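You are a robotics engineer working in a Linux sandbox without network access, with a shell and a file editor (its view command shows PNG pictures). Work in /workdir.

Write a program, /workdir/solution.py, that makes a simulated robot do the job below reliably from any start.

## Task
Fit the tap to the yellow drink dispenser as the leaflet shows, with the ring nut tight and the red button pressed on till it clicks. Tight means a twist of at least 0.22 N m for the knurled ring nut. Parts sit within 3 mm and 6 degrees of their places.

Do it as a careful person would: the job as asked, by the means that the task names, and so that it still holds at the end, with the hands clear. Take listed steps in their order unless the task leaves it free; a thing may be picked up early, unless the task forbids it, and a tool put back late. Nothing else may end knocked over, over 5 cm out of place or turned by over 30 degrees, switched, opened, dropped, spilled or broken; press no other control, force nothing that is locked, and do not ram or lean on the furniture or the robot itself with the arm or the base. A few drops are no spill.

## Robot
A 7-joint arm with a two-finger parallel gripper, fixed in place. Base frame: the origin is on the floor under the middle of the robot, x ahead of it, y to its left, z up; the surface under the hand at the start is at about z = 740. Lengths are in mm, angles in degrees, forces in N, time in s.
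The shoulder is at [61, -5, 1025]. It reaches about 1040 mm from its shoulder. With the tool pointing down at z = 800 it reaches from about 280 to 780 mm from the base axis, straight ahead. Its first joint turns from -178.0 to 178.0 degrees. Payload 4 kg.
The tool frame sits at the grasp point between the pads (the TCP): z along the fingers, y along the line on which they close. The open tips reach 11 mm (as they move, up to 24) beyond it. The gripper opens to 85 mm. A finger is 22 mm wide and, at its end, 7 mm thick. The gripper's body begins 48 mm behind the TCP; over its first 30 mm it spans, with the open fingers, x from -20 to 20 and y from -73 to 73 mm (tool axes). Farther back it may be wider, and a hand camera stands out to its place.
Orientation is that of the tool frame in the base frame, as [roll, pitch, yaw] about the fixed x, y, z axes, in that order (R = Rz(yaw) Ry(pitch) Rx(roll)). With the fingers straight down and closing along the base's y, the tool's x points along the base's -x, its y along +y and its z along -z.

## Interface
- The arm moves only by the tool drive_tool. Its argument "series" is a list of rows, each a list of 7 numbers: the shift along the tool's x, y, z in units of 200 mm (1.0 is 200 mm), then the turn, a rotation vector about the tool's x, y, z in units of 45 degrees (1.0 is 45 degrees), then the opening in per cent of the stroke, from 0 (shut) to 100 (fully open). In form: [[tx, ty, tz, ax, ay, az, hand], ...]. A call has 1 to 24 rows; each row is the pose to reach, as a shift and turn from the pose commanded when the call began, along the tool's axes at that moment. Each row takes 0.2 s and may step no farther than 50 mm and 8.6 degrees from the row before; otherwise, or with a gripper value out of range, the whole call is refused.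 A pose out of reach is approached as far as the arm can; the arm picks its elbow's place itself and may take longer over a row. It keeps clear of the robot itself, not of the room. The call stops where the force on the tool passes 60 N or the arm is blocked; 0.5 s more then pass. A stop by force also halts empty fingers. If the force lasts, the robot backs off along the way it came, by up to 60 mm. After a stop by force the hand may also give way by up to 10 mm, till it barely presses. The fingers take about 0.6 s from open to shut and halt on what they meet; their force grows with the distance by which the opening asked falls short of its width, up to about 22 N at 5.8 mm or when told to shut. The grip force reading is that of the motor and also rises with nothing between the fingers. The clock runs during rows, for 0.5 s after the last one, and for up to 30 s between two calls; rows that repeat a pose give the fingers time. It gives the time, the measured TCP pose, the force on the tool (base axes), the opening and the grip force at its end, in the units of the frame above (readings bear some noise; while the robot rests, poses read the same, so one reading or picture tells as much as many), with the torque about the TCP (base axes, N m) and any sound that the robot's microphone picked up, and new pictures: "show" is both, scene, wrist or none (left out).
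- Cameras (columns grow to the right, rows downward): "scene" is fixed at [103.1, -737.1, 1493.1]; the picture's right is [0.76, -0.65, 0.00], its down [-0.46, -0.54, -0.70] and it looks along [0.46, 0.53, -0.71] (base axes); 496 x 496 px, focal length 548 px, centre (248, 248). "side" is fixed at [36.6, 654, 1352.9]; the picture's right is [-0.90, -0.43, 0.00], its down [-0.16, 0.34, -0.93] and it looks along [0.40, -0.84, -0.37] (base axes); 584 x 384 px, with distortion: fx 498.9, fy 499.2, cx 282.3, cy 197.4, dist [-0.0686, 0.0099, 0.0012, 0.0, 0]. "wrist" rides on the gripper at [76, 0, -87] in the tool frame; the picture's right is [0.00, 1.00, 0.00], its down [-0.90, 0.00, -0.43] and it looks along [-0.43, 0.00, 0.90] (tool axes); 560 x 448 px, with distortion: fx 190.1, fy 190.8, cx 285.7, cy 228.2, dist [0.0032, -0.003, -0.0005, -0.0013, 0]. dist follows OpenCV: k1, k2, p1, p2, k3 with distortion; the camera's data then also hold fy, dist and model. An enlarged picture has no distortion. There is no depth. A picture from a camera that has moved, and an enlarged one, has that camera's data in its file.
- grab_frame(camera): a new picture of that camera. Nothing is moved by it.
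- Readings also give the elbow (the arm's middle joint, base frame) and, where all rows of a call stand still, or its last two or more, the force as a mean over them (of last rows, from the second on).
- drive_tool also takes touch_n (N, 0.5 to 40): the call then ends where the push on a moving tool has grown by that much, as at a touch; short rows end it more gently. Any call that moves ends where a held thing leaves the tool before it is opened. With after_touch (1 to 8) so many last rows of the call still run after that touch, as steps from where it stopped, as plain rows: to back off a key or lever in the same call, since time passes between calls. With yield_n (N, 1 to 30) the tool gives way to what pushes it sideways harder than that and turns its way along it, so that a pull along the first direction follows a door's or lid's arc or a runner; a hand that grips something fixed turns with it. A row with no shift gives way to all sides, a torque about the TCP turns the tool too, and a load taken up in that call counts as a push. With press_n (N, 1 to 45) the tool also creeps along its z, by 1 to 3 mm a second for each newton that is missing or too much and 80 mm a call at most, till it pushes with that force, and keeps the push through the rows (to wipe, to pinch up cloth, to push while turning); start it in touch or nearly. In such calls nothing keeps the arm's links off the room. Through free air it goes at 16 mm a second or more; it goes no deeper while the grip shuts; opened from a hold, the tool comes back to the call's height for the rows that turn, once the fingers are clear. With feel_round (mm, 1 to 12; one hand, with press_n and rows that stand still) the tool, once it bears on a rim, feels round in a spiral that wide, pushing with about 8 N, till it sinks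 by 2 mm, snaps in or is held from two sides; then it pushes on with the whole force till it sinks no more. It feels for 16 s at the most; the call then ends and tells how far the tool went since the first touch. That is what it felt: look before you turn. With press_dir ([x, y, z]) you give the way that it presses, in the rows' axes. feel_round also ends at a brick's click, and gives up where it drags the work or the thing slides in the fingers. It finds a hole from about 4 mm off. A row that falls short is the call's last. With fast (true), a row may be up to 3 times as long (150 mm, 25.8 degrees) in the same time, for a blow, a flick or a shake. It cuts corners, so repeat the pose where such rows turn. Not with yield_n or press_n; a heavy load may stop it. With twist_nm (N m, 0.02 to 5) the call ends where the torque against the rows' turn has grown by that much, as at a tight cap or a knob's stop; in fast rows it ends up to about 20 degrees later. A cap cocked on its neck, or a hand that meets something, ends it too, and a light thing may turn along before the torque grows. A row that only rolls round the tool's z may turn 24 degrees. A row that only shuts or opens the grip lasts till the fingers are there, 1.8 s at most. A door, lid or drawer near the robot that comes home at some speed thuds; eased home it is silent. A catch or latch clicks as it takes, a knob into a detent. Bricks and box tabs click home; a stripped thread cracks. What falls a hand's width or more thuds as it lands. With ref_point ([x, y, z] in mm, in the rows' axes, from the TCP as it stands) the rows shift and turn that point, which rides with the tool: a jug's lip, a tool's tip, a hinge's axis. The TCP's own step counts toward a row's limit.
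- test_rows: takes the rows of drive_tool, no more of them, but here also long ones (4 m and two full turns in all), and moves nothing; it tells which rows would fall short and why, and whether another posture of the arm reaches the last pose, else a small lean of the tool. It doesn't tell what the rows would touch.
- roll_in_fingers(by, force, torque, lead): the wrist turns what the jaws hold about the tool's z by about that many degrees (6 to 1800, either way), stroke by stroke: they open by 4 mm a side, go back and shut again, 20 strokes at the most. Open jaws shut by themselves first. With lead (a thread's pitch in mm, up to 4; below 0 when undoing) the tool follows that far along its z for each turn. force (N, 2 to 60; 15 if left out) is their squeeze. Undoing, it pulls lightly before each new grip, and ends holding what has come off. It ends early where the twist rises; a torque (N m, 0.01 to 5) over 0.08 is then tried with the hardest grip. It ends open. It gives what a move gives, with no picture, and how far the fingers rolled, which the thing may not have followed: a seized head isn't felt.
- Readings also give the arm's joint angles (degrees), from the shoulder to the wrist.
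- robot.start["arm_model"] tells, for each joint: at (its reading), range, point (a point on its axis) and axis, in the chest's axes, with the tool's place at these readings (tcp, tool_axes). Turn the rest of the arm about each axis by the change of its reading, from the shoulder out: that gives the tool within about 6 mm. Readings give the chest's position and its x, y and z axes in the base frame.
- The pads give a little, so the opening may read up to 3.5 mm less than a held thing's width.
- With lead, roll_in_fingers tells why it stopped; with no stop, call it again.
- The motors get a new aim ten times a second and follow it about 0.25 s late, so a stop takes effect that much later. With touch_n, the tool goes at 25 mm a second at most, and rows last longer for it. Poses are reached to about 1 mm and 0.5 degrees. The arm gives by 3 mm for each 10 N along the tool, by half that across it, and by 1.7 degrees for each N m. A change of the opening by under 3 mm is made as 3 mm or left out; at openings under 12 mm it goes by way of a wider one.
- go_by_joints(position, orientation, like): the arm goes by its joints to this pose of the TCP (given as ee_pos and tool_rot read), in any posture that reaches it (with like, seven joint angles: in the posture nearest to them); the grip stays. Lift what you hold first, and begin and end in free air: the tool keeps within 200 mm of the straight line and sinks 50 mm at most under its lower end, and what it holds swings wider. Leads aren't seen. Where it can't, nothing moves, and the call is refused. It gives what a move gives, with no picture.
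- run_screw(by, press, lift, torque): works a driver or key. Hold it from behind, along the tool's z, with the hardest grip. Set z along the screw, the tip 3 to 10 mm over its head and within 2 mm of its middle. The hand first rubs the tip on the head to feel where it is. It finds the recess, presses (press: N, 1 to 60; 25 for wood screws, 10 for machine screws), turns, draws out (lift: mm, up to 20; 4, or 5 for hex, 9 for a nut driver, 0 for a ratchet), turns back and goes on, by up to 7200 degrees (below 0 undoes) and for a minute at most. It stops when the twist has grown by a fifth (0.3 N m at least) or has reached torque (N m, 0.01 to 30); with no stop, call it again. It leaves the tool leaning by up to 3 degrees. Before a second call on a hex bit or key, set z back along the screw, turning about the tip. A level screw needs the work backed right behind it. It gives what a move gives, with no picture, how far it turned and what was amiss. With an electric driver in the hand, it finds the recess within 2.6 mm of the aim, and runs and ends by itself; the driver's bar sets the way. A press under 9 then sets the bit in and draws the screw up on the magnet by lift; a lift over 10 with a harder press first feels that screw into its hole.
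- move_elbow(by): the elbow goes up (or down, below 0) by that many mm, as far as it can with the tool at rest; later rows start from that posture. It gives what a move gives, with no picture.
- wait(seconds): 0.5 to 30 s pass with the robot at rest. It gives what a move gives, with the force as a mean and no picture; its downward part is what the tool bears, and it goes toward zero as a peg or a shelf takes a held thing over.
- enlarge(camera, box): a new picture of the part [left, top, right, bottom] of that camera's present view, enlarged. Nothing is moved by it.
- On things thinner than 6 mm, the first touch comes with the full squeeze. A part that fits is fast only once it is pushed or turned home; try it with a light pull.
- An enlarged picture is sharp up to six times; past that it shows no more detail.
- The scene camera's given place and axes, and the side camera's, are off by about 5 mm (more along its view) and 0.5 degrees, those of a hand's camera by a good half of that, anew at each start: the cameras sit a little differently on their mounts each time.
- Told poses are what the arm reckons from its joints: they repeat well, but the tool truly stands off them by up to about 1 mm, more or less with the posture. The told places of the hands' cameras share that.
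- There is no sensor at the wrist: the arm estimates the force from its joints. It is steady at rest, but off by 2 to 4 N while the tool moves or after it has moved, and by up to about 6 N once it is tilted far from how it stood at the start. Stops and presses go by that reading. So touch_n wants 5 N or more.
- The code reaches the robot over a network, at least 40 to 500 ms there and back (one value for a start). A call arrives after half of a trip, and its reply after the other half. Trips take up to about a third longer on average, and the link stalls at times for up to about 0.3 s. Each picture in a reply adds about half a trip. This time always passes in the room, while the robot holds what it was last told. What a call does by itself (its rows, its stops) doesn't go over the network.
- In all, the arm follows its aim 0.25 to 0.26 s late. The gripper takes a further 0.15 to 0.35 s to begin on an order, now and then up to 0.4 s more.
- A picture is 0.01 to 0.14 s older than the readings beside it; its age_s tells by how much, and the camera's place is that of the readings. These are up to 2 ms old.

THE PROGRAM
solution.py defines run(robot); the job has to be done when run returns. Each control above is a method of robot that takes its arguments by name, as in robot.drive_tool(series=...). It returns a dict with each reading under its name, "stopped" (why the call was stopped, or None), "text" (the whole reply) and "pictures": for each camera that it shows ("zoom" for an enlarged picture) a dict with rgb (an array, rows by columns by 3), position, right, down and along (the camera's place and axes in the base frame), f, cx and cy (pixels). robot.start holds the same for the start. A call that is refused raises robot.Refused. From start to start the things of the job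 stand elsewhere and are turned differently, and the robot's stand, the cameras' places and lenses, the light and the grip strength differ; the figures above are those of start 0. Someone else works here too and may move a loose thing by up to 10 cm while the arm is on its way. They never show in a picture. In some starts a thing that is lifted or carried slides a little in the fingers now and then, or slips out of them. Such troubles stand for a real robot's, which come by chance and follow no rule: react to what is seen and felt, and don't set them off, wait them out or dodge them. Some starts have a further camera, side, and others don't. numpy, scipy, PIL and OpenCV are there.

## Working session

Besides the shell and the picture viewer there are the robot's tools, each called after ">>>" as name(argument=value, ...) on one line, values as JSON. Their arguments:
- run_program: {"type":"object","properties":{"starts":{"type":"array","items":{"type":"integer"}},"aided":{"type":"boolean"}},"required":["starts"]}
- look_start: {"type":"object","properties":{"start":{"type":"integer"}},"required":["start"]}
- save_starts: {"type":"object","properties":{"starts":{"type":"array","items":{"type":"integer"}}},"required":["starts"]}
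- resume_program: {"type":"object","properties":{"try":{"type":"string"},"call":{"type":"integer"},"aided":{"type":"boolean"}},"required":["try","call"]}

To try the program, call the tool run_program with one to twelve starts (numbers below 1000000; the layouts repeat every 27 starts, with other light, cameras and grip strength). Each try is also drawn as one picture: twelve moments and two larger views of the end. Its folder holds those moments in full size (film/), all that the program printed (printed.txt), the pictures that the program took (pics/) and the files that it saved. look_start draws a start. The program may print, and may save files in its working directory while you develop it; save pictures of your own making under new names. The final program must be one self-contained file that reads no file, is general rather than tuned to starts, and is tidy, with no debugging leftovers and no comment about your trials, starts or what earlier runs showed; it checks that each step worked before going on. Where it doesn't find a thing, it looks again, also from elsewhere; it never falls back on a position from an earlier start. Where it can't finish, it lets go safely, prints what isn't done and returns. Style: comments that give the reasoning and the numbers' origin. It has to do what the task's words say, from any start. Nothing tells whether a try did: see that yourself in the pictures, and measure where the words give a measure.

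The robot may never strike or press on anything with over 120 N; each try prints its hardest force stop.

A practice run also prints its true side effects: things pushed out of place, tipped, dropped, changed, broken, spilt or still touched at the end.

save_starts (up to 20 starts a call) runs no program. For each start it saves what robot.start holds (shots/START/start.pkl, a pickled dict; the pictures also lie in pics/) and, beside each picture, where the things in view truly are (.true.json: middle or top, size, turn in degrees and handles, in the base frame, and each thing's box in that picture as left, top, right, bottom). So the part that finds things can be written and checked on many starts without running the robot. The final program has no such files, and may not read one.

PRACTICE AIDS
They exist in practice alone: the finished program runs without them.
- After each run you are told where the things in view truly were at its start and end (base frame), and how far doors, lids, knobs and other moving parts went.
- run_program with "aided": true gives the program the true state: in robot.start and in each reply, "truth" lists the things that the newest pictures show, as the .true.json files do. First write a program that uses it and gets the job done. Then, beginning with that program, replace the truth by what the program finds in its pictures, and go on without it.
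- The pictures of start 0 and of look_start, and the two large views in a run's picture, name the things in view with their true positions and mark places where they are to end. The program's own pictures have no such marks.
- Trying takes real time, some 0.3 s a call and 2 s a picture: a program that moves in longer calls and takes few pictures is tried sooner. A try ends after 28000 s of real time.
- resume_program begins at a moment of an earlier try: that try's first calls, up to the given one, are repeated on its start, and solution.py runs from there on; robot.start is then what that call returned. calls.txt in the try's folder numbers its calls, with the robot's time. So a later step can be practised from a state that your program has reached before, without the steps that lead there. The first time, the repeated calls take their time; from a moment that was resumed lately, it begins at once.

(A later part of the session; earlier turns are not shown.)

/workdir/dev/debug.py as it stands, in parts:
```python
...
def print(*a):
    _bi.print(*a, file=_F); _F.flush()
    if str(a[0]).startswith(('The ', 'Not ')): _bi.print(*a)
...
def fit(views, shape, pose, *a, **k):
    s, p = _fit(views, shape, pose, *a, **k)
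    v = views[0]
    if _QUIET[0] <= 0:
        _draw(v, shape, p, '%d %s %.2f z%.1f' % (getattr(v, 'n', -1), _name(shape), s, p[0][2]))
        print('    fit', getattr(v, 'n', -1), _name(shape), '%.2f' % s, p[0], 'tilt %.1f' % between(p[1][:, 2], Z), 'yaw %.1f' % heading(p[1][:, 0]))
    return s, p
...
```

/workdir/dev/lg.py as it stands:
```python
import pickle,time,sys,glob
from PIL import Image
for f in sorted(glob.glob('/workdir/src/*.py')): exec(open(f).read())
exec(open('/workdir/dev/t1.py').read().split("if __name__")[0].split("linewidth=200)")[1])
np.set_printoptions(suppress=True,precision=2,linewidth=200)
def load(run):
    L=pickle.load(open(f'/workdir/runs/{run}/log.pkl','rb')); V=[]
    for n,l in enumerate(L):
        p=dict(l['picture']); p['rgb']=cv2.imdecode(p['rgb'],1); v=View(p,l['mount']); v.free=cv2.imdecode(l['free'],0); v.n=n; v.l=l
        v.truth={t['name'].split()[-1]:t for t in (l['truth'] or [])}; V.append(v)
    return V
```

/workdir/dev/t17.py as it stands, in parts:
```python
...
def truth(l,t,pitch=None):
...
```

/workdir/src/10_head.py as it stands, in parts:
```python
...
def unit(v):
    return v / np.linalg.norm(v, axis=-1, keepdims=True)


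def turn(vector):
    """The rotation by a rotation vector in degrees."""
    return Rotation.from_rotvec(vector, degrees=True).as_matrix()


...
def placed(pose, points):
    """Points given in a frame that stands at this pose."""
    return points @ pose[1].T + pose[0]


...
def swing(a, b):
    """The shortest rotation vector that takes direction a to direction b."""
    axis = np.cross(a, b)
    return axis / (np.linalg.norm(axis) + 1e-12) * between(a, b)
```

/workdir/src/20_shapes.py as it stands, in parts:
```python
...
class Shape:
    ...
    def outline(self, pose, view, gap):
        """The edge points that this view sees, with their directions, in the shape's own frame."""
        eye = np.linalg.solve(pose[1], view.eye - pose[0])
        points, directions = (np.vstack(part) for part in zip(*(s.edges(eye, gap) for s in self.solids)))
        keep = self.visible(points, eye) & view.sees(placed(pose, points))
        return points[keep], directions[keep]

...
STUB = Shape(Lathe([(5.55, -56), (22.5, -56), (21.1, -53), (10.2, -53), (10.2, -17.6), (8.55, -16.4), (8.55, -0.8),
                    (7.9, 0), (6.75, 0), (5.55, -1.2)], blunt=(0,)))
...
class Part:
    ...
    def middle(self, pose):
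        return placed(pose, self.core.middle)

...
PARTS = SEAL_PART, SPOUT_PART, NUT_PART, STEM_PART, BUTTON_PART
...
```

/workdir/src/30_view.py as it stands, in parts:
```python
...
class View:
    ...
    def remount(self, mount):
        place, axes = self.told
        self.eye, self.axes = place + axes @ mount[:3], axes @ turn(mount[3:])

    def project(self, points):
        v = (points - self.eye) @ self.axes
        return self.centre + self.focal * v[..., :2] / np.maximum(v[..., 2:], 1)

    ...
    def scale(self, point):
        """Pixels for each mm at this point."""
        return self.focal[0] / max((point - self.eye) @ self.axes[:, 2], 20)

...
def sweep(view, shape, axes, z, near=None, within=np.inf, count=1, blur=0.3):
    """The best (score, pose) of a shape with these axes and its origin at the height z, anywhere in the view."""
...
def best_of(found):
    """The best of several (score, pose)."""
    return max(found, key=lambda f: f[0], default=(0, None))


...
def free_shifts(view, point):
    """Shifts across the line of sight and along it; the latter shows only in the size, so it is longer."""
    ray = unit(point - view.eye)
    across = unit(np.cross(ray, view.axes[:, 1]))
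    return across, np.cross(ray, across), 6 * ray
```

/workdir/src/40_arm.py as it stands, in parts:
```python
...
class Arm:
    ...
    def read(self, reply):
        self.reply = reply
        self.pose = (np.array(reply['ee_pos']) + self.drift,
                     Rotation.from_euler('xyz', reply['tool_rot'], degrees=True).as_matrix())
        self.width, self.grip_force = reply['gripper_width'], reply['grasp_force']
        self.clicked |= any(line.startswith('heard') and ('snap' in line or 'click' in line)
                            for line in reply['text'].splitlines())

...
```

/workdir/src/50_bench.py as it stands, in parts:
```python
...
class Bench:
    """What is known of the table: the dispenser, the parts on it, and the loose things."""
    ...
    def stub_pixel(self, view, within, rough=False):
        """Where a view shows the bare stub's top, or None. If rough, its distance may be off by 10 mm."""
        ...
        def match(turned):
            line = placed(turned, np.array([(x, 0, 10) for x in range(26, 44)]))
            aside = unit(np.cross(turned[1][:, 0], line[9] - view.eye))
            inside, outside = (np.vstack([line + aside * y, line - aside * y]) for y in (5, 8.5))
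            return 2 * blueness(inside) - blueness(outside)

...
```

View /workdir/pics/a.png

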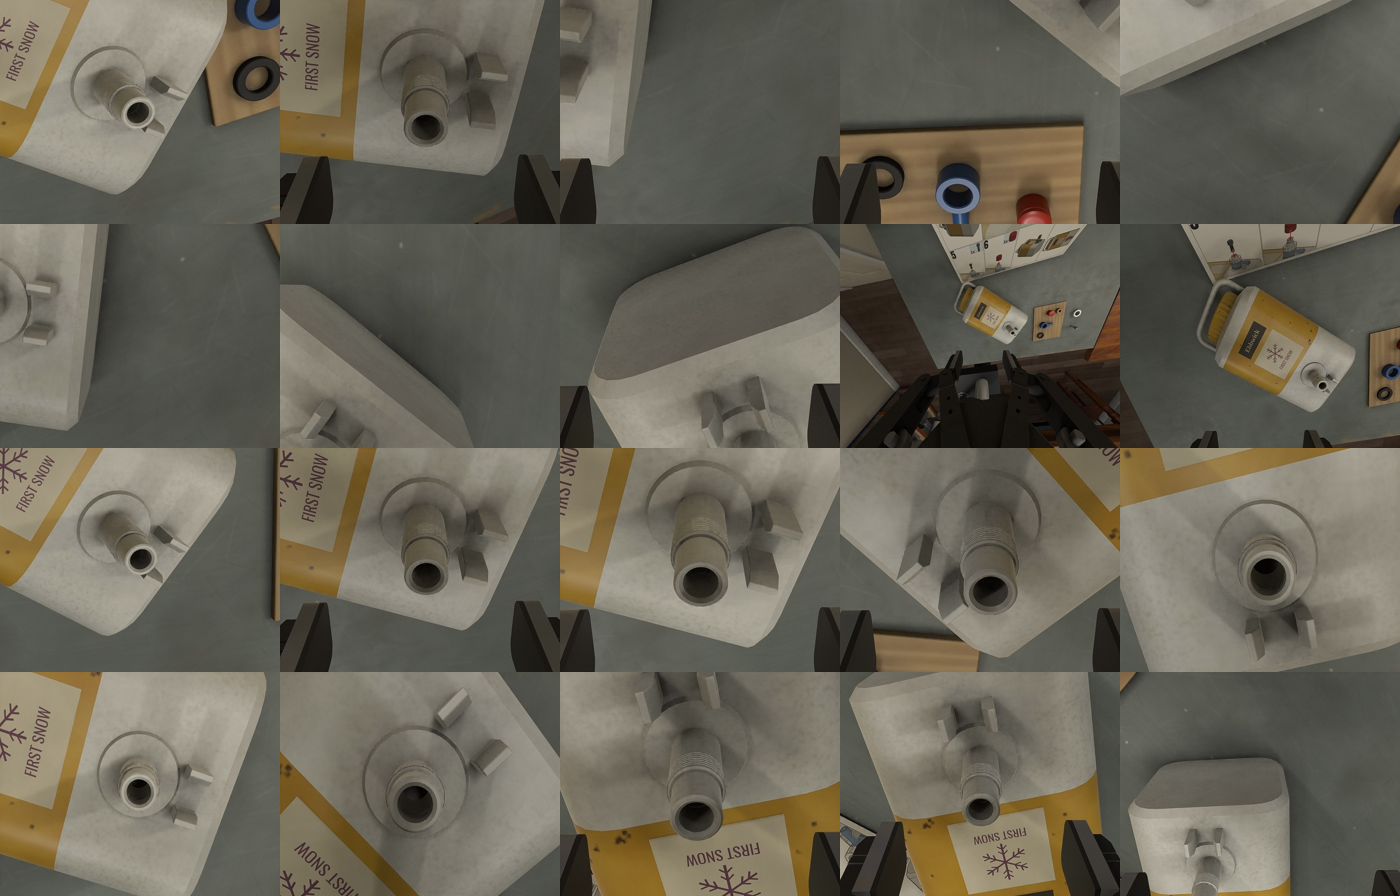

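```bash
cd /workdir; cat > /tmp/c.py <<'E'
exec(open('dev/lg.py').read())
def calviews(run):
    import re
    V=load(run); tr=open(f'runs/{run}/trace.txt').read()
    # calibration views: six in a row before the first view with a non-zero mount
    k=next(i for i,v in enumerate(V) if np.any(v.l['mount']))
    return V,k
for run in sys.argv[1:]:
    V,k=calviews(run); m=V[k].l['mount']; stub,top,_=V[k+1].l['bench']; print(run,m,stub[0])
    for v in V[k-6:k+1]:
        v.remount(m)
        s,p=fit([v],STUB,stub,free_shifts(v,stub[0]),blurs=(0.3,0.13))
        s2,p2=fit([v],STUB,stub,(X,Y),blurs=(0.3,0.13))
        s3,p3=fit([v],STUB,stub,free_shifts(v,stub[0]),(X*2,Y*2),blurs=(0.3,0.13))
        tl=swing(Z,p3[1][:,2])
        print('  ',v.n,'%.2f'%s,p[0]-stub[0],'flat %.2f'%s2,(p2[0]-stub[0])[:2],'tilt %.2f'%s3,p3[0]-stub[0],tl[:2],tl@v.axes[:,0].round(2))
E
python /tmp/c.py 032_start60 032_start56 032_start61 032_start68 032_start66
```

```text
032_start60 [-0.93 -2.75 -4.95  0.06  0.14  0.26] [ 524.85 -175.19  939.1 ]
   14 0.69 [-1.19  0.46 -2.33] flat 0.54 [-0.14 -0.05] tilt 0.72 [-1.72  0.58 -3.1 ] [-0.   -0.55] 0.5159011675394343
   15 0.63 [ 0.34 -1.09 -2.66] flat 0.47 [-0.07 -0.  ] tilt 0.70 [ 0.53 -1.71 -3.59] [0.63 0.29] 0.6646159694908209
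   16 0.65 [-0.76 -0.62 -1.66] flat 0.50 [0.29 0.61] tilt 0.51 [ 0.62 -0.11 -1.86] [-0.14 -0.03] -0.06570706379576545
   17 0.72 [-0.27  0.41 -3.38] flat 0.63 [-0.05  0.29] tilt 0.74 [-0.64  0.44 -4.34] [-0.01 -0.49] 0.45851340874793767
   18 0.39 [-0.11 -0.46 -1.46] flat 0.59 [-0.21  1.07] tilt 0.43 [-0.37 -0.91  0.22] [ 0.51 -0.79] -0.37451825463793287
   19 0.62 [ 0.94  0.85 -2.78] flat 0.42 [-0.02  0.05] tilt 0.65 [ 1.4   1.28 -3.75] [-0.47  0.34] 0.5624430024831598
   20 0.59 [ 0.87  0.77 -2.63] flat 0.47 [0.01 0.  ] tilt 0.62 [ 1.49  1.32 -3.87] [-0.54  0.45] 0.6955631544850256
032_start56 [-1.69  1.05 -4.73  0.2   0.3  -0.28] [ 536.17 -246.41  940.34]
   4 0.70 [ 0.07  0.07 -0.05] flat 0.70 [0.1  0.06] tilt 0.71 [ 0.03  0.13 -0.15] [-0.11 -0.03] 0.07514038178396494
   5 0.66 [ 0.03 -0.14 -0.28] flat 0.66 [ 0.03 -0.01] tilt 0.72 [-0.08 -0.21 -0.4 ] [ 0.07 -0.33] 0.053217208817646945
   6 0.84 [-0.1  -0.04 -0.39] flat 0.84 [-0.09 -0.03] tilt 0.85 [-0.18  0.04 -0.44] [-0.17 -0.16] 0.04427492881680932
   7 0.83 [-0.15  0.09 -1.  ] flat 0.83 [-0.03  0.03] tilt 0.83 [-0.14  0.12 -1.03] [-0.05  0.02] 0.0012107205775327924
   8 0.80 [-0.14 -0.06 -0.55] flat 0.80 [-0.13 -0.09] tilt 0.80 [-0.13 -0.12 -0.39] [0.14 0.03] -0.14049611110448948
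   9 0.72 [ 0.19  0.13 -0.42] flat 0.71 [0.03 0.02] tilt 0.72 [ 0.09  0.02 -0.21] [ 0.13 -0.04] -0.10931444368289651
   10 0.72 [ 0.17  0.1  -0.41] flat 0.72 [0.   0.01] tilt 0.72 [ 0.1   0.03 -0.26] [ 0.1  -0.01] -0.0619074329047848
032_start61 [ 0.15 -2.12  0.08 -0.07  0.18 -0.14] [ 236.66 -486.4   940.24]
   4 0.69 [ 0.12  0.33 -0.62] flat 0.68 [0.22 0.06] tilt 0.70 [-0.01  0.65 -1.22] [-0.26 -0.13] 0.2941017541029657
   5 0.67 [-0.05 -0.23 -0.47] flat 0.67 [ 0.09 -0.04] tilt 0.67 [-0.05 -0.24 -0.46] [ 0.01 -0.01] 0.013689457603739874
   6 0.77 [ 0.04  0.05 -0.71] flat 0.77 [0.08 0.04] tilt 0.77 [ 0.05  0.07 -0.72] [-0.01  0.07] -0.06872441511976726
   7 0.77 [ 0.05  0.19 -1.48] flat 0.76 [0.12 0.04] tilt 0.77 [ 0.05  0.19 -1.46] [ 0.01 -0.  ] -0.007159969145960726
   8 0.71 [ 0.1   0.13 -1.06] flat 0.69 [0.06 0.06] tilt 0.71 [ 0.08  0.12 -0.98] [ 0.02 -0.07] -0.059306397842395095
   9 0.63 [ 0.49 -0.03 -0.84] flat 0.63 [0.07 0.08] tilt 0.63 [ 0.57 -0.03 -0.95] [-0.04  0.03] 0.02306213023924368
   10 0.63 [ 0.51 -0.11 -1.01] flat 0.62 [0.01 0.01] tilt 0.63 [ 0.76 -0.11 -1.35] [-0.07  0.27] 0.25974540080044456
032_start68 [ 1.2   2.06  6.21  0.12 -0.32  0.05] [ 395.36 -563.19  940.  ]
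   4 0.68 [-0.26  0.27 -0.72] flat 0.66 [-0.08 -0.04] tilt 0.69 [-0.38  0.45 -1.05] [-0.13 -0.16] 0.19027508628602702
   5 0.66 [-0.31 -0.28 -0.67] flat 0.66 [-0.15 -0.01] tilt 0.67 [-0.16 -0.29 -0.5 ] [0.18 0.26] 0.024903317619341978
   6 0.79 [-0.12  0.38 -0.96] flat 0.78 [-0.06  0.31] tilt 0.80 [-0.12  0.28 -0.97] [0.21 0.16] -0.15664353662788266
   7 0.76 [-0.21  0.29 -1.78] flat 0.74 [-0.15  0.12] tilt 0.76 [-0.22  0.29 -1.77] [ 0.01 -0.01] -0.005937965307100002
   8 0.77 [-0.19  0.22 -0.47] flat 0.77 [-0.2  0.2] tilt 0.79 [-0.21  0.22 -0.38] [-0.11  0.05] 0.12117072851549551
   9 0.65 [ 0.16  0.05 -0.53] flat 0.65 [-0.09  0.06] tilt 0.67 [ 0.38  0.08 -0.85] [-0.06  0.25] 0.253155877988922
   10 0.60 [ 0.24 -0.   -0.52] flat 0.60 [-0.01  0.  ] tilt 0.61 [ 0.48  0.04 -0.89] [-0.11  0.28] 0.28074522311337285
032_start66 [ 0.74 -0.24 -1.75 -0.2  -0.18 -0.12] [ 327.43 -388.29  941.07]
   4 0.69 [-0.18  0.28 -0.94] flat 0.67 [ 0.05 -0.09] tilt 0.69 [-0.28  0.48 -1.3 ] [-0.18 -0.1 ] 0.2013363526547744
   5 0.67 [-0.51 -0.76 -1.56] flat 0.62 [-0.2  -0.07] tilt 0.68 [-0.31 -0.44 -0.99] [-0.27  0.28] -0.3588177118717875
   6 0.72 [-0.26 -0.19 -1.83] flat 0.70 [-0.09 -0.08] tilt 0.74 [-0.07 -0.11 -1.27] [-0.05  0.24] -0.23990166282348002
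   7 0.68 [-0.17  0.18 -2.13] flat 0.67 [-0.08 -0.07] tilt 0.69 [-0.3   0.3  -2.44] [-0.11 -0.21] 0.2082195410420337
   8 0.68 [ 0.02 -0.02 -0.63] flat 0.66 [-0.02 -0.05] tilt 0.73 [-0.11  0.1  -0.95] [-0.23 -0.38] 0.04599517930838371
   9 0.58 [ 0.58  0.12 -1.16] flat 0.55 [-0.06  0.16] tilt 0.64 [ 0.39  0.3  -0.83] [-0.55 -0.08] -0.040205313571734604
   10 0.56 [ 0.71  0.04 -1.34] flat 0.54 [-0.    0.02] tilt 0.60 [ 0.43  0.21 -0.85] [-0.52 -0.14] -0.09627106567358976
```

```bash
cd /workdir; for d in runs/0[12-3]*; do [ -f $d/log.pkl ] && echo -n "$(basename $d) " && grep -h "< on_stub \[" $d/trace.txt | sed 's/.*\[//; s/\].*//' | awk '{printf "%s ", $3}' && grep -h "< calibrate True" $d/trace.txt | cut -c19-100; done
```

```text
012_start0 013_start0 013_start6 014_start0  [ 587.34 -247.27  939.94] -47.0 [-1.92  1.76  0.62  0.34 -0.06  0.19]
016_start0  [ 587.41 -247.29  940.24] -46.8 [-2.03  2.17  0.66  0.46 -0.01  0.13]
016_start1  [ 245.21 -328.42  941.07] 119.2 [-2.38 -2.22 -1.72  0.03  0.13  0.3 ]
016_start4  [ 340.85 -498.27  941.1 ] -75.8 [ 2.73  1.89 -1.91 -0.07  0.02  0.21]
016_start6  [ 449.6  -171.24  940.7 ] -134.0 [-0.06 -2.93  2.27 -0.3   0.35 -0.14]
017_start0  [ 587.44 -247.31  940.  ] -47.0 [-2.45  1.74  0.03  0.33  0.12  0.13]
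017_start1  [ 245.24 -328.5   941.1 ] 119.2 [-2.23 -1.96 -1.58  0.15  0.06  0.49]
017_start4  [ 382.32 -433.68  940.33] -75.8 [ 2.98  1.78 -0.87 -0.03  0.02  0.07]
017_start6  [ 548.18 -190.03  941.17] -129.3 [ 0.19 -2.23  2.57 -0.14  0.29 -0.11]
019_start0  [ 587.37 -247.2   940.6 ] -47.3 [-2.25  2.24 -0.39  0.4   0.03  0.09]
019_start10  [ 322.24 -550.81  939.87] -47.0 [-1.28 -0.67  7.11  0.19  0.15  0.7 ]
019_start11  [ 374.38 -114.98  939.93] -81.0 [-0.55 -2.96  3.23  0.22  0.38 -0.19]
019_start12  [ 326.61 -387.16  939.77] 121.7 [-0.8  -0.44  1.24  0.02  0.16 -0.08]
019_start13  [ 250.03 -367.76  939.74] -155.8 [ 1.37  0.54 -1.81 -0.08 -0.23 -0.14]
019_start2  [ 535.52 -247.28  940.1 ] -80.8 [-1.7  -1.07  4.31 -0.13 -0.01 -0.13]
019_start3  [ 286.89 -471.82  940.63] -133.0 [-0.91 -1.16  1.67 -0.35 -0.01  0.02]
019_start5  [ 242.49 -547.13  939.63] -89.2 [ 1.77 -0.16  3.68  0.2   0.24  0.07]
019_start7  [ 236.76 -486.83  940.5 ] -104.8 [-0.98 -3.38 -2.06 -0.   -0.2  -0.01]
019_start8  [ 281.12 -307.69  939.77] 142.2 [-0.11 -0.99 -2.52 -0.23  0.3  -0.  ]
019_start9  [ 517.56 -128.89  940.5 ] -49.2 [-1.42  0.31 -4.22 -0.2  -0.04 -0.16]
022_start27  [ 589.53 -249.54  940.5 ] -47.0 [-0.6   0.81  1.34  0.09 -0.23  0.19]
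022_start28  [ 245.22 -329.47  940.5 ] 119.2 [ 0.8  -0.64  3.35 -0.19 -0.26  0.14]
022_start29  [ 534.97 -247.62  940.17] -80.3 [ 0.95 -1.03 -1.62  0.21 -0.12  0.1 ]
022_start31  [ 339.86 -498.14  940.1 ] -76.0 [ 3.37  0.18  0.99 -0.25 -0.08 -0.08]
022_start32  [ 323.76 -636.86  941.32] -89.3 [-0.27  1.19 -1.81 -0.15  0.06  0.01]
023_start27  [ 589.28 -249.93  941.  ] -47.3 [-0.3   0.5   1.23 -0.07 -0.35  0.34]
023_start28  [ 245.09 -329.25  940.63] 119.0 [ 0.97 -0.79  3.89 -0.22 -0.31  0.23]
023_start35  [ 262.15 -399.77  940.13] 146.5 [-2.65  1.35  3.1   0.08 -0.16 -0.11]
024_start27 -0.92 -0.14 3.92 -1.47 -0.09 1.07 0.09  [ 644.13 -209.81  939.87] -47.0 [-0.52  0.08  2.94  0.05 -0.27  0.25]
024_start34 -0.67 0.13 3.97 -0.21 -2.4 1.11 0.04  [ 237.65 -486.56  940.37] -104.5 [ 1.02  0.59 -2.99  0.05 -0.02 -0.26]
024_start39 -0.66 -0.44 3.28 -0.53 1.44 1.42 0.2  [ 326.41 -387.85  939.97] 121.8 [ 3.53 -1.43  3.88 -0.44  0.03 -0.13]
025_start36 -0.77 -0.71 -0.17 -0.55 -0.42 -0.61 -0.78 -0.45 -0.6 -0.51 0.43 -0.82  [ 516.98 -129.32  940.07] -46.5 [ 0.28 -0.06 -1.78  0.32  0.22  0.18]
025_start37 0.33 0.97 5.22 0.65 22.85 24.83 22.42 24.71 23.59 22.41 22.37 23.74 22.8 22.12 22.8  [ 321.53 -552.45  940.7 ] -48.0 [-0.02 -2.97  1.24 -0.13 -0.    0.09]
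025_start38  [ 445.95 -180.15  940.5 ] -80.3 [-1.33  0.65 10.43 -0.14 -0.04  0.1 ]
025_start40 0.47 0.31 4.28 -0.49 -0.5 1.59 0.66  [ 250.53 -367.8   940.77] -156.0 [-2.06  2.52 -5.69  0.17  0.08 -0.07]
026_start29 -0.06  [ 534.91 -247.72  940.37] -80.3 [ 1.11 -1.19 -1.61  0.14 -0.13  0.02]
026_start36 -1.15 0.07 4.2 -0.6 0.35 1.37 0.29  [ 516.76 -129.42  940.1 ] -46.8 [ 0.38 -0.45 -2.29  0.18  0.19  0.32]
026_start37 -1.15 0.05 4.28 -0.25 -0.48 1.78 1.69 0.92  [ 321.42 -552.61  940.53] -48.0 [ 0.08 -2.82  1.8  -0.06 -0.02  0.13]
026_start38 1.48 0.85 4.5 -0.08 1.57 2.3 0.47  [ 446.08 -180.11  940.64] -80.5 [-1.24  1.04  9.52 -0.1  -0.06  0.14]
027_start28 -0.62 -0.44  [ 245.06 -329.23  940.63] 119.0 [ 0.9  -0.74  3.99 -0.2  -0.3   0.23]
027_start41 0.16 0.53 4.34 -0.09 1.97 1.8 1.66  [ 397.23 -563.06  939.87] -118.0 [-0.76  0.54 -2.47 -0.18  0.21 -0.06]
029_start30 -0.22 0.38 3.8 -0.34 -1.85 2.36 0.33  [ 287.06 -471.94  940.64] -133.0 [ 0.21 -0.6   2.92 -0.11 -0.05 -0.16]
029_start31 -0.04 -0.48 -0.75 4.28 -0.12 -0.42 0.37 0.32  [ 339.7  -498.49  939.57] -76.0 [ 3.49  0.41  1.55 -0.05 -0.12  0.04]
030_start54 0.62 0.25  [ 588.46 -247.06  940.04] -47.0 [ 1.55 -1.93  4.2   0.13 -0.06  0.32]
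030_start57 -0.08  [ 286.85 -472.29  940.27] -133.0 [-0.22 -0.78  1.67  0.05 -0.08 -0.2 ]
031_start55 -0.03 -0.27  [ 245.08 -328.06  940.53] 119.2 [ 0.4   1.16 -3.88  0.22 -0.06 -0.42]
031_start59 0.03 -0.19  [ 323.75 -572.19  940.07] -89.2 [ 1.66 -0.83  0.75  0.23 -0.13  0.1 ]
032_start56 0.16 0.42 4.77 0.45 1.07 2.1 0.5  [ 536.17 -246.41  940.34] -80.3 [-1.69  1.05 -4.73  0.2   0.3  -0.28]
032_start58 -0.45 -0.21 3.98 -0.98 -1.88 1.47 0.45  [ 339.41 -498.03  940.2 ] -76.0 [ 3.13 -1.39 -0.34 -0.13 -0.14 -0.11]
032_start60 -2.8 -2.48 1.52 -2.69 -2.53  [ 524.85 -175.19  939.1 ] -128.2 [-0.93 -2.75 -4.95  0.06  0.14  0.26]
032_start61 -0.48 -0.13 3.88 -0.58 -1.85 1.61 0.26  [ 236.66 -486.4   940.24] -104.5 [ 0.15 -2.12  0.08 -0.07  0.18 -0.14]
032_start62 0.29 0.04 4.58 0.03 0.71 1.44 0.27  [ 261.88 -400.46  939.94] 146.5 [ 0.19 -3.09  2.79  0.16  0.13  0.11]
032_start63 1.5 0.54 4.39 0.34 1.75 1.96 0.64  [555.18 -34.67 940.47] -39.0 [-2.59 -0.55 -3.08 -0.1  -0.16 -0.13]
032_start64 -0.09 -0.05 4.94 0.36 -0.25 2.08 0.46  [ 321.81 -552.28  940.07] -48.0 [-0.85  1.59 -1.55 -0.13 -0.26  0.11]
032_start65 1.32 -0.08 4.22 -0.18 2.35 1.14 0.54  [ 445.65 -179.4   939.97] -80.3 [-2.46  0.48 -2.62 -0.11  0.14  0.3 ]
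032_start66 2.05 -1.37 4.04 -0.37 0.79 0.93 0.24  [ 327.43 -388.29  941.07] 121.5 [ 0.74 -0.24 -1.75 -0.2  -0.18 -0.12]
032_start67 -0.17 0.41 4.03 0.3 -0.16 1.97 0.47  [ 310.43 -363.92  940.33] -156.5 [ 1.39 -0.17  0.16  0.24  0.01 -0.02]
032_start68 -0.46 0.05 4.49 -0.32 1.68 1.91 1.5  [ 395.36 -563.19  940.  ] -118.0 [ 1.2   2.06  6.21  0.12 -0.32  0.05]
032_start84 -0.46 -0.81 4.21 -0.29 1.38 0.93 0.16  [ 287.05 -472.27  939.94] -132.8 [ 1.63  2.4  -0.55 -0.03  0.23 -0.27]grep: runs/012_start0/trace.txt: No such file or directory
grep: runs/012_start0/trace.txt: No such file or directory
grep: runs/013_start0/trace.txt: No such file or directory
grep: runs/013_start0/trace.txt: No such file or directory
grep: runs/013_start6/trace.txt: No such file or directory
grep: runs/013_start6/trace.txt: No such file or directory
```

```bash
cd /workdir; cat > /tmp/c2.py <<'E'
exec(open('/tmp/c.py').read().split('for run in')[0])
V,k=calviews('032_start60'); m=V[k].l['mount']; stub,top,_=V[k+1].l['bench']
ims=[]
for v in V[k-6:k]:
    v.remount(m); c=v.project(stub[0]-Z*10); s=v.scale(stub[0]); kk=9/s
    M=np.array([[kk,0,220-kk*c[0]],[0,kk,220-kk*c[1]]]); im=cv2.warpAffine(v.rgb.astype(np.uint8),M,(440,440),flags=cv2.INTER_CUBIC)
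    F=[fit([v],STUB,st,free_shifts(v,stub[0]),blurs=(0.3,0.13)) for off in (-7,0,7) for _,st in sweep(v,STUB,stub[1],top+off,stub[0],14)]
    print(v.n,[('%.2f'%s,(p[0]-stub[0]).round(2)) for s,p in F])
    s,p=best_of(F); P,_=STUB.outline(p,v,2.0)
    for u in np.round(v.project(placed(p,P))@M[:,:2].T+M[:,2]).astype(int):
        if 0<=u[0]<440 and 0<=u[1]<440: im[u[1],u[0]]=(0,255,0)
    ims.append(im)
Image.fromarray(np.vstack([np.hstack(ims[:3]),np.hstack(ims[3:])])).save('pics/a.png')
E
python /tmp/c2.py
```

```text
14 [('0.69', array([-1.19,  0.47, -2.35])), ('0.69', array([-1.2 ,  0.46, -2.36])), ('0.69', array([-1.19,  0.46, -2.33]))]
15 [('0.46', array([ 1.56, -4.92, -8.89])), ('0.63', array([ 0.34, -1.1 , -2.68])), ('0.63', array([ 0.34, -1.1 , -2.68]))]
16 [('0.52', array([-0.72, -0.18, -7.43])), ('0.66', array([-0.76, -0.62, -1.67])), ('0.66', array([-0.76, -0.61, -1.64]))]
17 [('0.72', array([-0.27,  0.41, -3.35])), ('0.55', array([1.83, 0.31, 1.32])), ('0.55', array([1.83, 0.31, 1.34]))]
18 [('0.46', array([ 0.03,  2.39, -9.42])), ('0.64', array([-0.23,  1.15, -2.4 ])), ('0.64', array([-0.23,  1.16, -2.42]))]
19 [('0.62', array([ 0.94,  0.84, -2.77])), ('0.62', array([ 0.94,  0.84, -2.76])), ('0.62', array([ 0.92,  0.83, -2.72]))]
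```

View /workdir/pics/a.png

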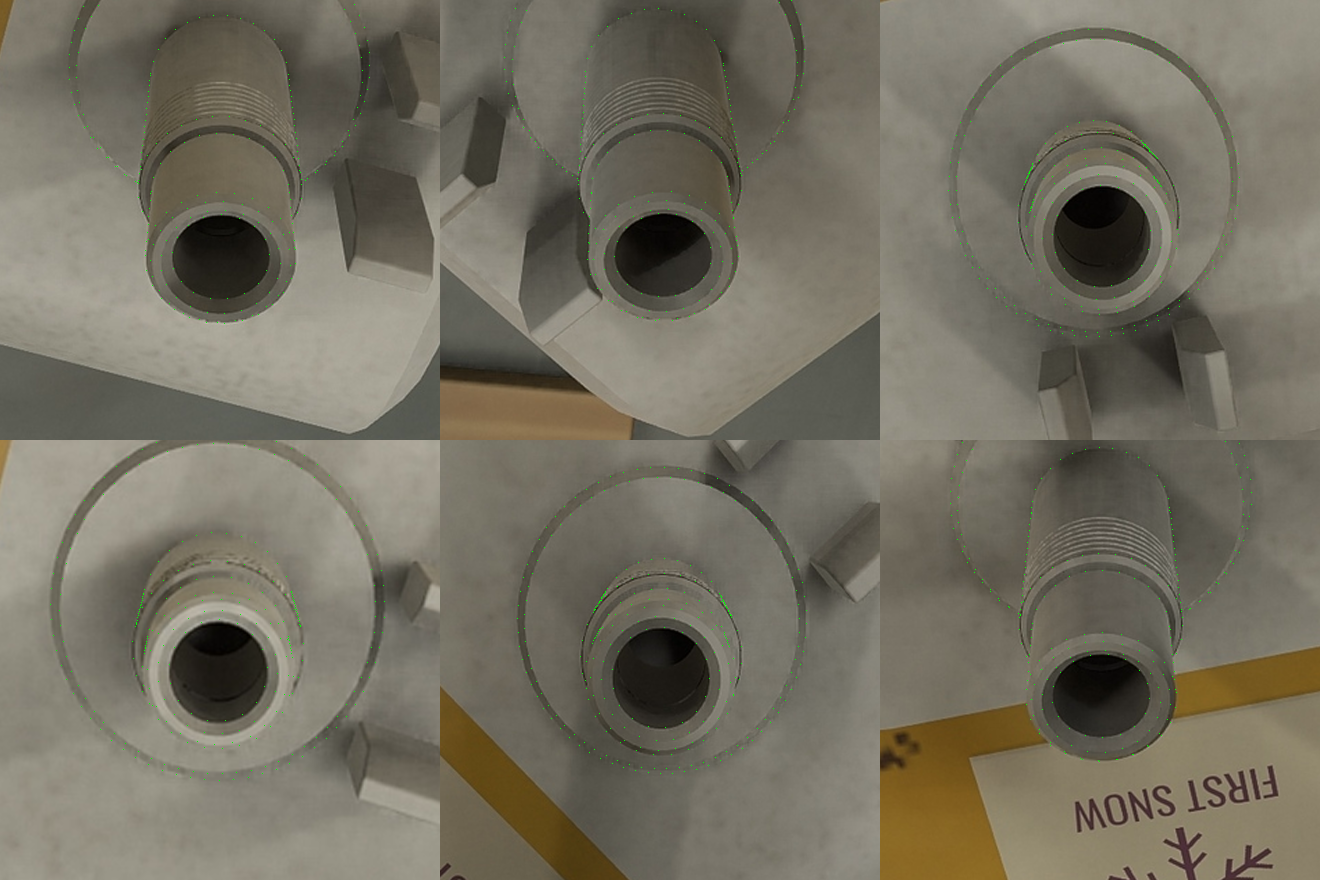

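```bash
cd /workdir; cat > /tmp/c3.py <<'E'
exec(open('/tmp/c.py').read().split('for run in')[0])
V,k=calviews('032_start60'); m=V[k].l['mount']; stub,top,_=V[k-1].l['bench']; views=V[k-6:k]
print(stub[0],top)
class A: mount=np.zeros(6)
b=Bench(A); b.stub=stub; b.top=top
for within in (14,2,1):
    sights=[(view,b.stub_pixel(view,within,rough=within>2)) for view in views]; print([v.n for v,p in sights if p is not None])
    sights=[s for s in sights if s[1] is not None]
    def misses(u):
        point=np.array([*u[6:],top])
        for view in views: view.remount(u[:6])
        return np.concatenate([(view.project(point)-pixel)/view.scale(point)/0.15 for view,pixel in sights]+[u[:3]/3,u[3:6]/0.3])
    r=least_squares(misses,np.r_[np.zeros(6),b.stub[0][:2]],loss='soft_l1',f_scale=2); best=r.x; print(best,misses(best),r.status,r.nfev)
    b.stub=np.array([*best[6:],top]),stub[1]
for v in views:
    v.remount(np.zeros(6))
    F=[fit([v],STUB,st,free_shifts(v,stub[0]),blurs=(0.3,0.13)) for off in (-7,0,7) for _,st in sweep(v,STUB,stub[1],top+off,stub[0],14)]
    print(v.n,[('%.2f'%s,(p[0]-stub[0]).round(2)) for s,p in F], ['%.2f'%s for off in (-7,0,7) for s,st in sweep(v,STUB,stub[1],top+off,stub[0],14)])
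E
python /tmp/c3.py
```

```text
[ 522.43 -174.67  939.1 ] 939.1001325085441
[14, 15, 16, 17, 18, 19]
[  -1.     -3.11   -6.11   -0.13    0.18    0.31  524.83 -174.92] [-1.32 -0.53 -0.41 -0.61  0.4   1.64  0.22  0.11 -0.29 -2.54  1.43  1.59 -0.33 -1.04 -2.04 -0.43  0.61  1.03] 4 22
[14, 15, 16, 17, 18, 19]
[  -0.96   -2.77   -5.19    0.02    0.15    0.22  524.81 -174.88] [-1.84 -0.25 -0.03 -0.88  0.33  3.02  0.19 -0.01 -0.28 -5.04  1.37  1.52 -0.32 -0.92 -1.73  0.08  0.49  0.74] 4 16
[14, 15, 16, 17, 18, 19]
[  -0.93   -2.75   -4.94    0.06    0.14    0.26  524.81 -174.93] [-2.04  0.24  0.33 -1.23  0.37  3.32  0.2  -0.03 -0.27 -5.66  0.88  1.11 -0.31 -0.92 -1.65  0.19  0.48  0.85] 2 15
14 [('0.63', array([-3.31,  1.07, -5.37])), ('0.63', array([-3.3 ,  1.06, -5.33])), ('0.63', array([-3.29,  1.04, -5.3 ]))] ['0.55', '0.51', '0.39']
15 [('0.60', array([ 4.14, -6.52, -6.39])), ('0.60', array([ 4.14, -6.52, -6.39])), ('0.41', array([ 3.15, -1.6 ,  1.08]))] ['0.51', '0.46', '0.36']
16 [('0.53', array([ -1.69,  -4.1 , -10.59])), ('0.63', array([-1.8 , -4.4 , -4.71])), ('0.63', array([-1.8 , -4.4 , -4.72]))] ['0.66', '0.62', '0.50']
17 [('0.70', array([-2.36,  1.84, -6.89])), ('0.54', array([-0.3 ,  1.63, -2.28])), ('0.54', array([-1.08,  2.27,  0.84]))] ['0.70', '0.64', '0.58']
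18 [('0.61', array([ 1.14,  5.31, -5.57])), ('0.61', array([ 1.15,  5.31, -5.55])), ('0.61', array([ 1.14,  5.31, -5.57]))] ['0.60', '0.60', '0.51']
19 [('0.60', array([ 6.68,  3.72, -5.89])), ('0.60', array([ 6.65,  3.69, -5.82])), ('0.60', array([ 6.65,  3.69, -5.82]))] ['0.46', '0.39', '0.28']
```

```bash
cd /workdir; cat > dev/t23.py <<'E'
# calibration benchmark: collect sights
exec(open('dev/lg.py').read())
import re,os
from multiprocessing import Pool
PN={p.name:p for p in PARTS}
def one(run):
    V=load(run); tr=open(f'runs/{run}/trace.txt').read().split('\n')
    k=next((i for i,v in enumerate(V) if np.any(v.l['mount'])),None)
    if k is None: return None
    m=V[k].l['mount']; stub0,top,_=V[k-1].l['bench']; stub=V[k+1].l['bench'][0]; sights=[]
    for v in V[k-6:k]:
        v.remount(np.zeros(6))
        F=[fit([v],STUB,st,free_shifts(v,stub0[0]),blurs=(0.3,0.13)) for off in (-7,0,7) for _,st in sweep(v,STUB,stub0[1],top+off,stub0[0],14)]
        s,p=best_of(F); q0=(p[0]-v.eye)@v.axes
        v.remount(m); s1,p1=best_of([fit([v],STUB,(v.eye+v.axes@q0,stub[1]),free_shifts(v,stub0[0]),blurs=(0.3,0.13))])
        sights.append(dict(told=v.told,q0=q0,s0=s,q=(p1[0]-v.eye)@v.axes,s=s1))
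    # probes: things of known height, each as its position in the camera frames of two views
    probes=[]
    def probe(kind,ns,shape,pose,z):
        qs=[]
        for n in ns:
            v=V[n]; s,p=fit([v],shape,pose,free_shifts(v,pose[0]),blurs=(0.5,0.25,0.13)); qs.append((v.told,(placed(p,shape.middle)-v.eye)@v.axes,s))
        probes.append((kind,z+shape.middle[2],qs))
    for i,l in enumerate(tr):
        g=re.match(r'    spot \[(\d+), (\d+)\] (seal|spout|ring nut|button) 0\.[6-9]\d@0\[(.*?)\]',l)
        if g:
            part=PN[g[3]]; t=V[int(g[1])].truth.get(g[3].split()[-1])
            if t and t['tilt']==0:
                z=t['foot_top_z'][0]-940+top; c=np.array(g[4].split(),float)
                probe('table',(int(g[1]),int(g[2])),part.core,(np.array([*c[:2],z]),np.eye(3)),z)
    return dict(run=run,mount=m,top=top,stub=stub[0],sights=sights,probes=probes)
if __name__=='__main__':
    runs=[os.path.basename(d) for d in sorted(glob.glob('runs/0[2-3]*')) if os.path.exists(d+'/log.pkl') and os.path.exists(d+'/trace.txt') and os.path.basename(d)>='022']
    with Pool(2) as P: D=[d for d in P.map(one,runs,1) if d]
    pickle.dump(D,open('dev/calset.pkl','wb')); print(len(D),[len(d['probes']) for d in D])
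E
time timeout 570 python dev/t23.py
```

```text
multiprocessing.pool.RemoteTraceback: 
"""
Traceback (most recent call last):
  File "/workdir/dev/t23.py", line 10, in one
    m=V[k].l['mount']; stub0,top,_=V[k-1].l['bench']; stub=V[k+1].l['bench'][0]; sights=[]
                                   ~~~~~~~~^^^^^^^^^
KeyError: 'bench'
"""

The above exception was the direct cause of the following exception:

Traceback (most recent call last):
  File "/workdir/dev/t23.py", line 34, in <module>
    with Pool(2) as P: D=[d for d in P.map(one,runs,1) if d]
                                     ~~~~~^^^^^^^^^^^^
KeyError: 'bench'

real	1m40.075s
user	3m6.833s
sys	0m8.713s
```

```bash
cd /workdir; sed -i "s/    if k is None: return None/    if k is None or 'bench' not in V[0].l: return None/" dev/t23.py; time timeout 570 python dev/t23.py
cat > dev/t24.py <<'E'
exec(open('dev/lg.py').read())
D=pickle.load(open('dev/calset.pkl','rb'))
def cam(told,m): return told[0]+told[1]@m[:3], told[1]@turn(m[3:])
def solve(d,key='q0',sa=0.15,sl=None,bias=1.0,pri=(3,0.3),fs=2):
    top=d['top']
    def misses(u):
        P=np.array([*u[6:],top]); out=[]
        for s in d['sights']:
            if s['s0']<0.35: continue
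            eye,ax=cam(s['told'],u[:6]); v=(P-eye)@ax; q=s[key]*bias
            out+=list((v[:2]-q[:2]*v[2]/q[2])/sa)
            if sl: out.append((np.linalg.norm(v)/np.linalg.norm(q)-1)/sl)
        return np.r_[out,u[:3]/pri[0],u[3:6]/pri[1]]
    u=least_squares(misses,np.r_[np.zeros(6),d['stub'][:2]],loss='soft_l1',f_scale=fs).x
    return u[:6],np.abs(misses(u)[:-6]).max()
def judge(d,m):
    e=[];g=[]
    for kind,z,qs in d['probes']:
        if min(q[2] for q in qs)<0.6: continue
        A=0;b=0
        for told,q,s in qs:
            eye,ax=cam(told,m); r=unit(ax@q); M=np.eye(3)-np.outer(r,r); A=A+M; b=b+M@eye
            g.append((eye+ax@q)[2]-z)
        e.append(np.linalg.solve(A,b)[2]-z)
    return (np.median(e) if e else np.nan),(np.median(g) if g else np.nan)
def report(name,f):
    M=[f(d) for d in D]; J=np.array([judge(d,m[0]) for d,m in zip(D,M)]); ok=~np.isnan(J[:,0])
    print('%-28s stereo mean %.2f sd %.2f max %.1f | size mean %.2f sd %.2f max %.1f | worst %.1f'%(name,J[ok,0].mean(),J[ok,0].std(),np.abs(J[ok,0]).max(),J[ok,1].mean(),J[ok,1].std(),np.abs(J[ok,1]).max(),max(m[1] for m in M)))
    return J,M
if __name__=='__main__':
    J,_=report('present',lambda d:(d['mount'],0))
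    for d,j in zip(D,J): print(d['run'],d['mount'],j,len(d['probes']), np.array([s['s0'] for s in d['sights']]), np.array([np.linalg.norm(s['q']-s['q0']) for s in d['sights']]))
    report('rough only',lambda d:solve(d))
    report('refit only',lambda d:solve(d,'q'))
    for key in ('q0','q'):
      for sa in (0.15,0.3):
        for sl in (0.006,0.003):
            for bias in (1,0.995): report(f'{key} {sa} {sl} {bias}',lambda d:solve(d,key,sa,sl,bias))
E
python dev/t24.py
```

```text
28 [4, 5, 1, 7, 2, 6, 6, 8, 3, 4, 4, 4, 2, 2, 2, 2, 4, 4, 6, 4, 4, 4, 4, 4, 3, 4, 4, 4]
present                      stereo mean -0.14 sd 1.23 max 4.5 | size mean 0.37 sd 0.68 max 2.2 | worst 0.0
025_start36 [ 0.28 -0.06 -1.78  0.32  0.22  0.18] [-0.47  0.32] 4 [0.64 0.67 0.75 0.79 0.69 0.64] [0.53 0.71 0.83 0.5  0.44 0.26]
025_start37 [-0.02 -2.97  1.24 -0.13 -0.    0.09] [0.2  0.71] 5 [0.65 0.67 0.79 0.77 0.76 0.61] [0.21 0.17 0.13 0.28 0.18 0.2 ]
025_start38 [-1.33  0.65 10.43 -0.14 -0.04  0.1 ] [-0.52  0.8 ] 1 [0.75 0.69 0.86 0.8  0.74 0.68] [0.2  0.14 0.09 0.29 0.25 0.26]
025_start40 [-2.06  2.52 -5.69  0.17  0.08 -0.07] [0.   0.14] 7 [0.74 0.64 0.78 0.78 0.71 0.63] [0.39 0.43 0.23 0.21 0.37 0.41]
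026_start29 [ 1.11 -1.19 -1.61  0.14 -0.13  0.02] [-0.56  0.89] 2 [0.72 0.71 0.76 0.76 0.75 0.7 ] [0.3  0.22 0.15 0.26 0.23 0.27]
026_start36 [ 0.38 -0.45 -2.29  0.18  0.19  0.32] [1.13 0.12] 6 [0.63 0.67 0.73 0.76 0.69 0.64] [0.41 0.5  0.47 0.31 0.4  0.13]
026_start37 [ 0.08 -2.82  1.8  -0.06 -0.02  0.13] [-0.24  0.22] 6 [0.66 0.65 0.78 0.76 0.76 0.6 ] [0.13 0.09 0.11 0.21 0.14 0.14]
026_start38 [-1.24  1.04  9.52 -0.1  -0.06  0.14] [-0.73 -0.02] 8 [0.73 0.68 0.87 0.79 0.75 0.67] [0.17 0.18 0.07 0.13 0.03 0.15]
027_start28 [ 0.9  -0.74  3.99 -0.2  -0.3   0.23] [-0.11  0.53] 3 [0.75 0.73 0.85 0.79 0.79 0.7 ] [0.45 0.4  0.13 0.17 0.18 0.38]
027_start41 [-0.76  0.54 -2.47 -0.18  0.21 -0.06] [ 0.24 -0.08] 4 [0.68 0.62 0.75 0.69 0.69 0.66] [0.3  0.24 0.19 0.32 0.48 0.42]
029_start30 [ 0.21 -0.6   2.92 -0.11 -0.05 -0.16] [-1.44  0.32] 4 [0.66 0.6  0.77 0.75 0.7  0.59] [0.26 0.21 0.19 0.22 0.24 0.13]
029_start31 [ 3.49  0.41  1.55 -0.05 -0.12  0.04] [0.08 0.81] 4 [0.63 0.59 0.7  0.68 0.75 0.64] [0.08 0.17 0.14 0.11 0.13 0.13]
030_start54 [ 1.55 -1.93  4.2   0.13 -0.06  0.32] [-1.19  0.78] 2 [0.64 0.72 0.83 0.79 0.73 0.64] [0.32 0.19 0.15 0.09 0.25 0.11]
030_start57 [-0.22 -0.78  1.67  0.05 -0.08 -0.2 ] [-0.17  0.75] 2 [0.72 0.71 0.81 0.79 0.74 0.69] [0.08 0.09 0.09 0.12 0.14 0.12]
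031_start55 [ 0.4   1.16 -3.88  0.22 -0.06 -0.42] [0.09 0.87] 2 [0.69 0.68 0.73 0.75 0.71 0.65] [0.57 0.41 0.13 0.41 0.22 0.35]
031_start59 [ 1.66 -0.83  0.75  0.23 -0.13  0.1 ] [-0.14  1.71] 2 [0.7  0.66 0.78 0.77 0.78 0.72] [0.42 0.2  0.15 0.46 0.44 0.43]
032_start56 [-1.69  1.05 -4.73  0.2   0.3  -0.28] [1.63 1.36] 4 [0.71 0.7  0.84 0.82 0.77 0.71] [0.36 0.38 0.12 0.41 0.27 0.39]
032_start58 [ 3.13 -1.39 -0.34 -0.13 -0.14 -0.11] [ 0.89 -0.09] 4 [0.65 0.68 0.71 0.78 0.77 0.72] [0.21 0.28 0.27 0.12 0.15 0.21]
032_start60 [-0.93 -2.75 -4.95  0.06  0.14  0.26] [-4.52 -2.24] 6 [0.63 0.6  0.63 0.7  0.61 0.6 ] [0.2  0.62 0.29 0.34 0.13 0.17]
032_start61 [ 0.15 -2.12  0.08 -0.07  0.18 -0.14] [-0.08  0.49] 4 [0.69 0.67 0.77 0.76 0.7  0.63] [0.1  0.11 0.05 0.26 0.26 0.23]
032_start62 [ 0.19 -3.09  2.79  0.16  0.13  0.11] [-2.    0.09] 4 [0.78 0.63 0.81 0.81 0.8  0.68] [0.29 0.36 0.11 0.18 0.15 0.27]
032_start63 [-2.59 -0.55 -3.08 -0.1  -0.16 -0.13] [1.03 0.9 ] 4 [0.65 0.61 0.68 0.7  0.76 0.6 ] [0.2  0.38 0.2  0.16 0.1  0.26]
032_start64 [-0.85  1.59 -1.55 -0.13 -0.26  0.11] [0.71 0.  ] 4 [0.65 0.63 0.83 0.74 0.79 0.61] [0.23 0.42 0.28 0.14 0.11 0.28]
032_start65 [-2.46  0.48 -2.62 -0.11  0.14  0.3 ] [ 0.58 -0.27] 4 [0.66 0.6  0.78 0.75 0.64 0.61] [0.27 0.11 0.15 0.27 0.48 0.29]
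032_start66 [ 0.74 -0.24 -1.75 -0.2  -0.18 -0.12] [2.25 0.13] 3 [0.67 0.67 0.73 0.66 0.69 0.61] [0.39 0.33 0.19 0.44 0.11 0.37]
032_start67 [ 1.39 -0.17  0.16  0.24  0.01 -0.02] [0.83 0.81] 4 [0.76 0.65 0.76 0.8  0.76 0.65] [0.53 0.31 0.21 0.39 0.17 0.46]
032_start68 [ 1.2   2.06  6.21  0.12 -0.32  0.05] [-0.81  0.41] 4 [0.67 0.68 0.79 0.75 0.76 0.64] [0.21 0.12 0.16 0.22 0.11 0.25]
032_start84 [ 1.63  2.4  -0.55 -0.03  0.23 -0.27] [-0.53 -0.02] 4 [0.71 0.56 0.73 0.8  0.74 0.62] [0.05 0.08 0.05 0.07 0.04 0.1 ]
rough only                   stereo mean 0.09 sd 1.01 max 2.7 | size mean 0.54 sd 0.48 max 1.8 | worst 1.8
refit only                   stereo mean 0.12 sd 0.91 max 2.4 | size mean 0.54 sd 0.45 max 1.7 | worst 2.0
q0 0.15 0.006 1              stereo mean 0.24 sd 1.00 max 2.8 | size mean 0.84 sd 0.49 max 1.9 | worst 2.2
q0 0.15 0.006 0.995          stereo mean 0.08 sd 1.00 max 2.7 | size mean 0.53 sd 0.49 max 1.6 | worst 1.8
q0 0.15 0.003 1              stereo mean 0.34 sd 0.98 max 2.8 | size mean 1.09 sd 0.53 max 2.0 | worst 3.0
q0 0.15 0.003 0.995          stereo mean 0.04 sd 0.96 max 2.6 | size mean 0.52 sd 0.52 max 1.5 | worst 2.2
q0 0.3 0.006 1               stereo mean 0.29 sd 0.95 max 2.4 | size mean 1.07 sd 0.55 max 2.1 | worst 1.5
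q0 0.3 0.006 0.995           stereo mean 0.07 sd 0.93 max 2.2 | size mean 0.52 sd 0.54 max 1.6 | worst 1.0
q0 0.3 0.003 1               stereo mean 0.24 sd 0.89 max 2.2 | size mean 1.20 sd 0.58 max 2.2 | worst 2.2
q0 0.3 0.003 0.995           stereo mean -0.03 sd 0.88 max 2.0 | size mean 0.51 sd 0.57 max 1.5 | worst 2.2
q 0.15 0.006 1               stereo mean 0.25 sd 0.92 max 2.6 | size mean 0.83 sd 0.43 max 1.8 | worst 2.4
q 0.15 0.006 0.995           stereo mean 0.09 sd 0.92 max 2.4 | size mean 0.52 sd 0.43 max 1.5 | worst 1.9
q 0.15 0.003 1               stereo mean 0.34 sd 0.93 max 2.7 | size mean 1.07 sd 0.44 max 1.8 | worst 2.6
q 0.15 0.003 0.995           stereo mean 0.05 sd 0.91 max 2.5 | size mean 0.50 sd 0.43 max 1.3 | worst 2.2
q 0.3 0.006 1                stereo mean 0.29 sd 0.95 max 2.3 | size mean 1.05 sd 0.45 max 1.9 | worst 1.3
q 0.3 0.006 0.995            stereo mean 0.07 sd 0.94 max 2.1 | size mean 0.50 sd 0.45 max 1.3 | worst 1.1
q 0.3 0.003 1                stereo mean 0.21 sd 0.91 max 2.3 | size mean 1.17 sd 0.46 max 2.0 | worst 2.2
q 0.3 0.003 0.995            stereo mean -0.04 sd 0.89 max 2.1 | size mean 0.49 sd 0.46 max 1.2 | worst 2.2
real	1m39.342s
user	3m4.664s
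sys	0m8.536s
```

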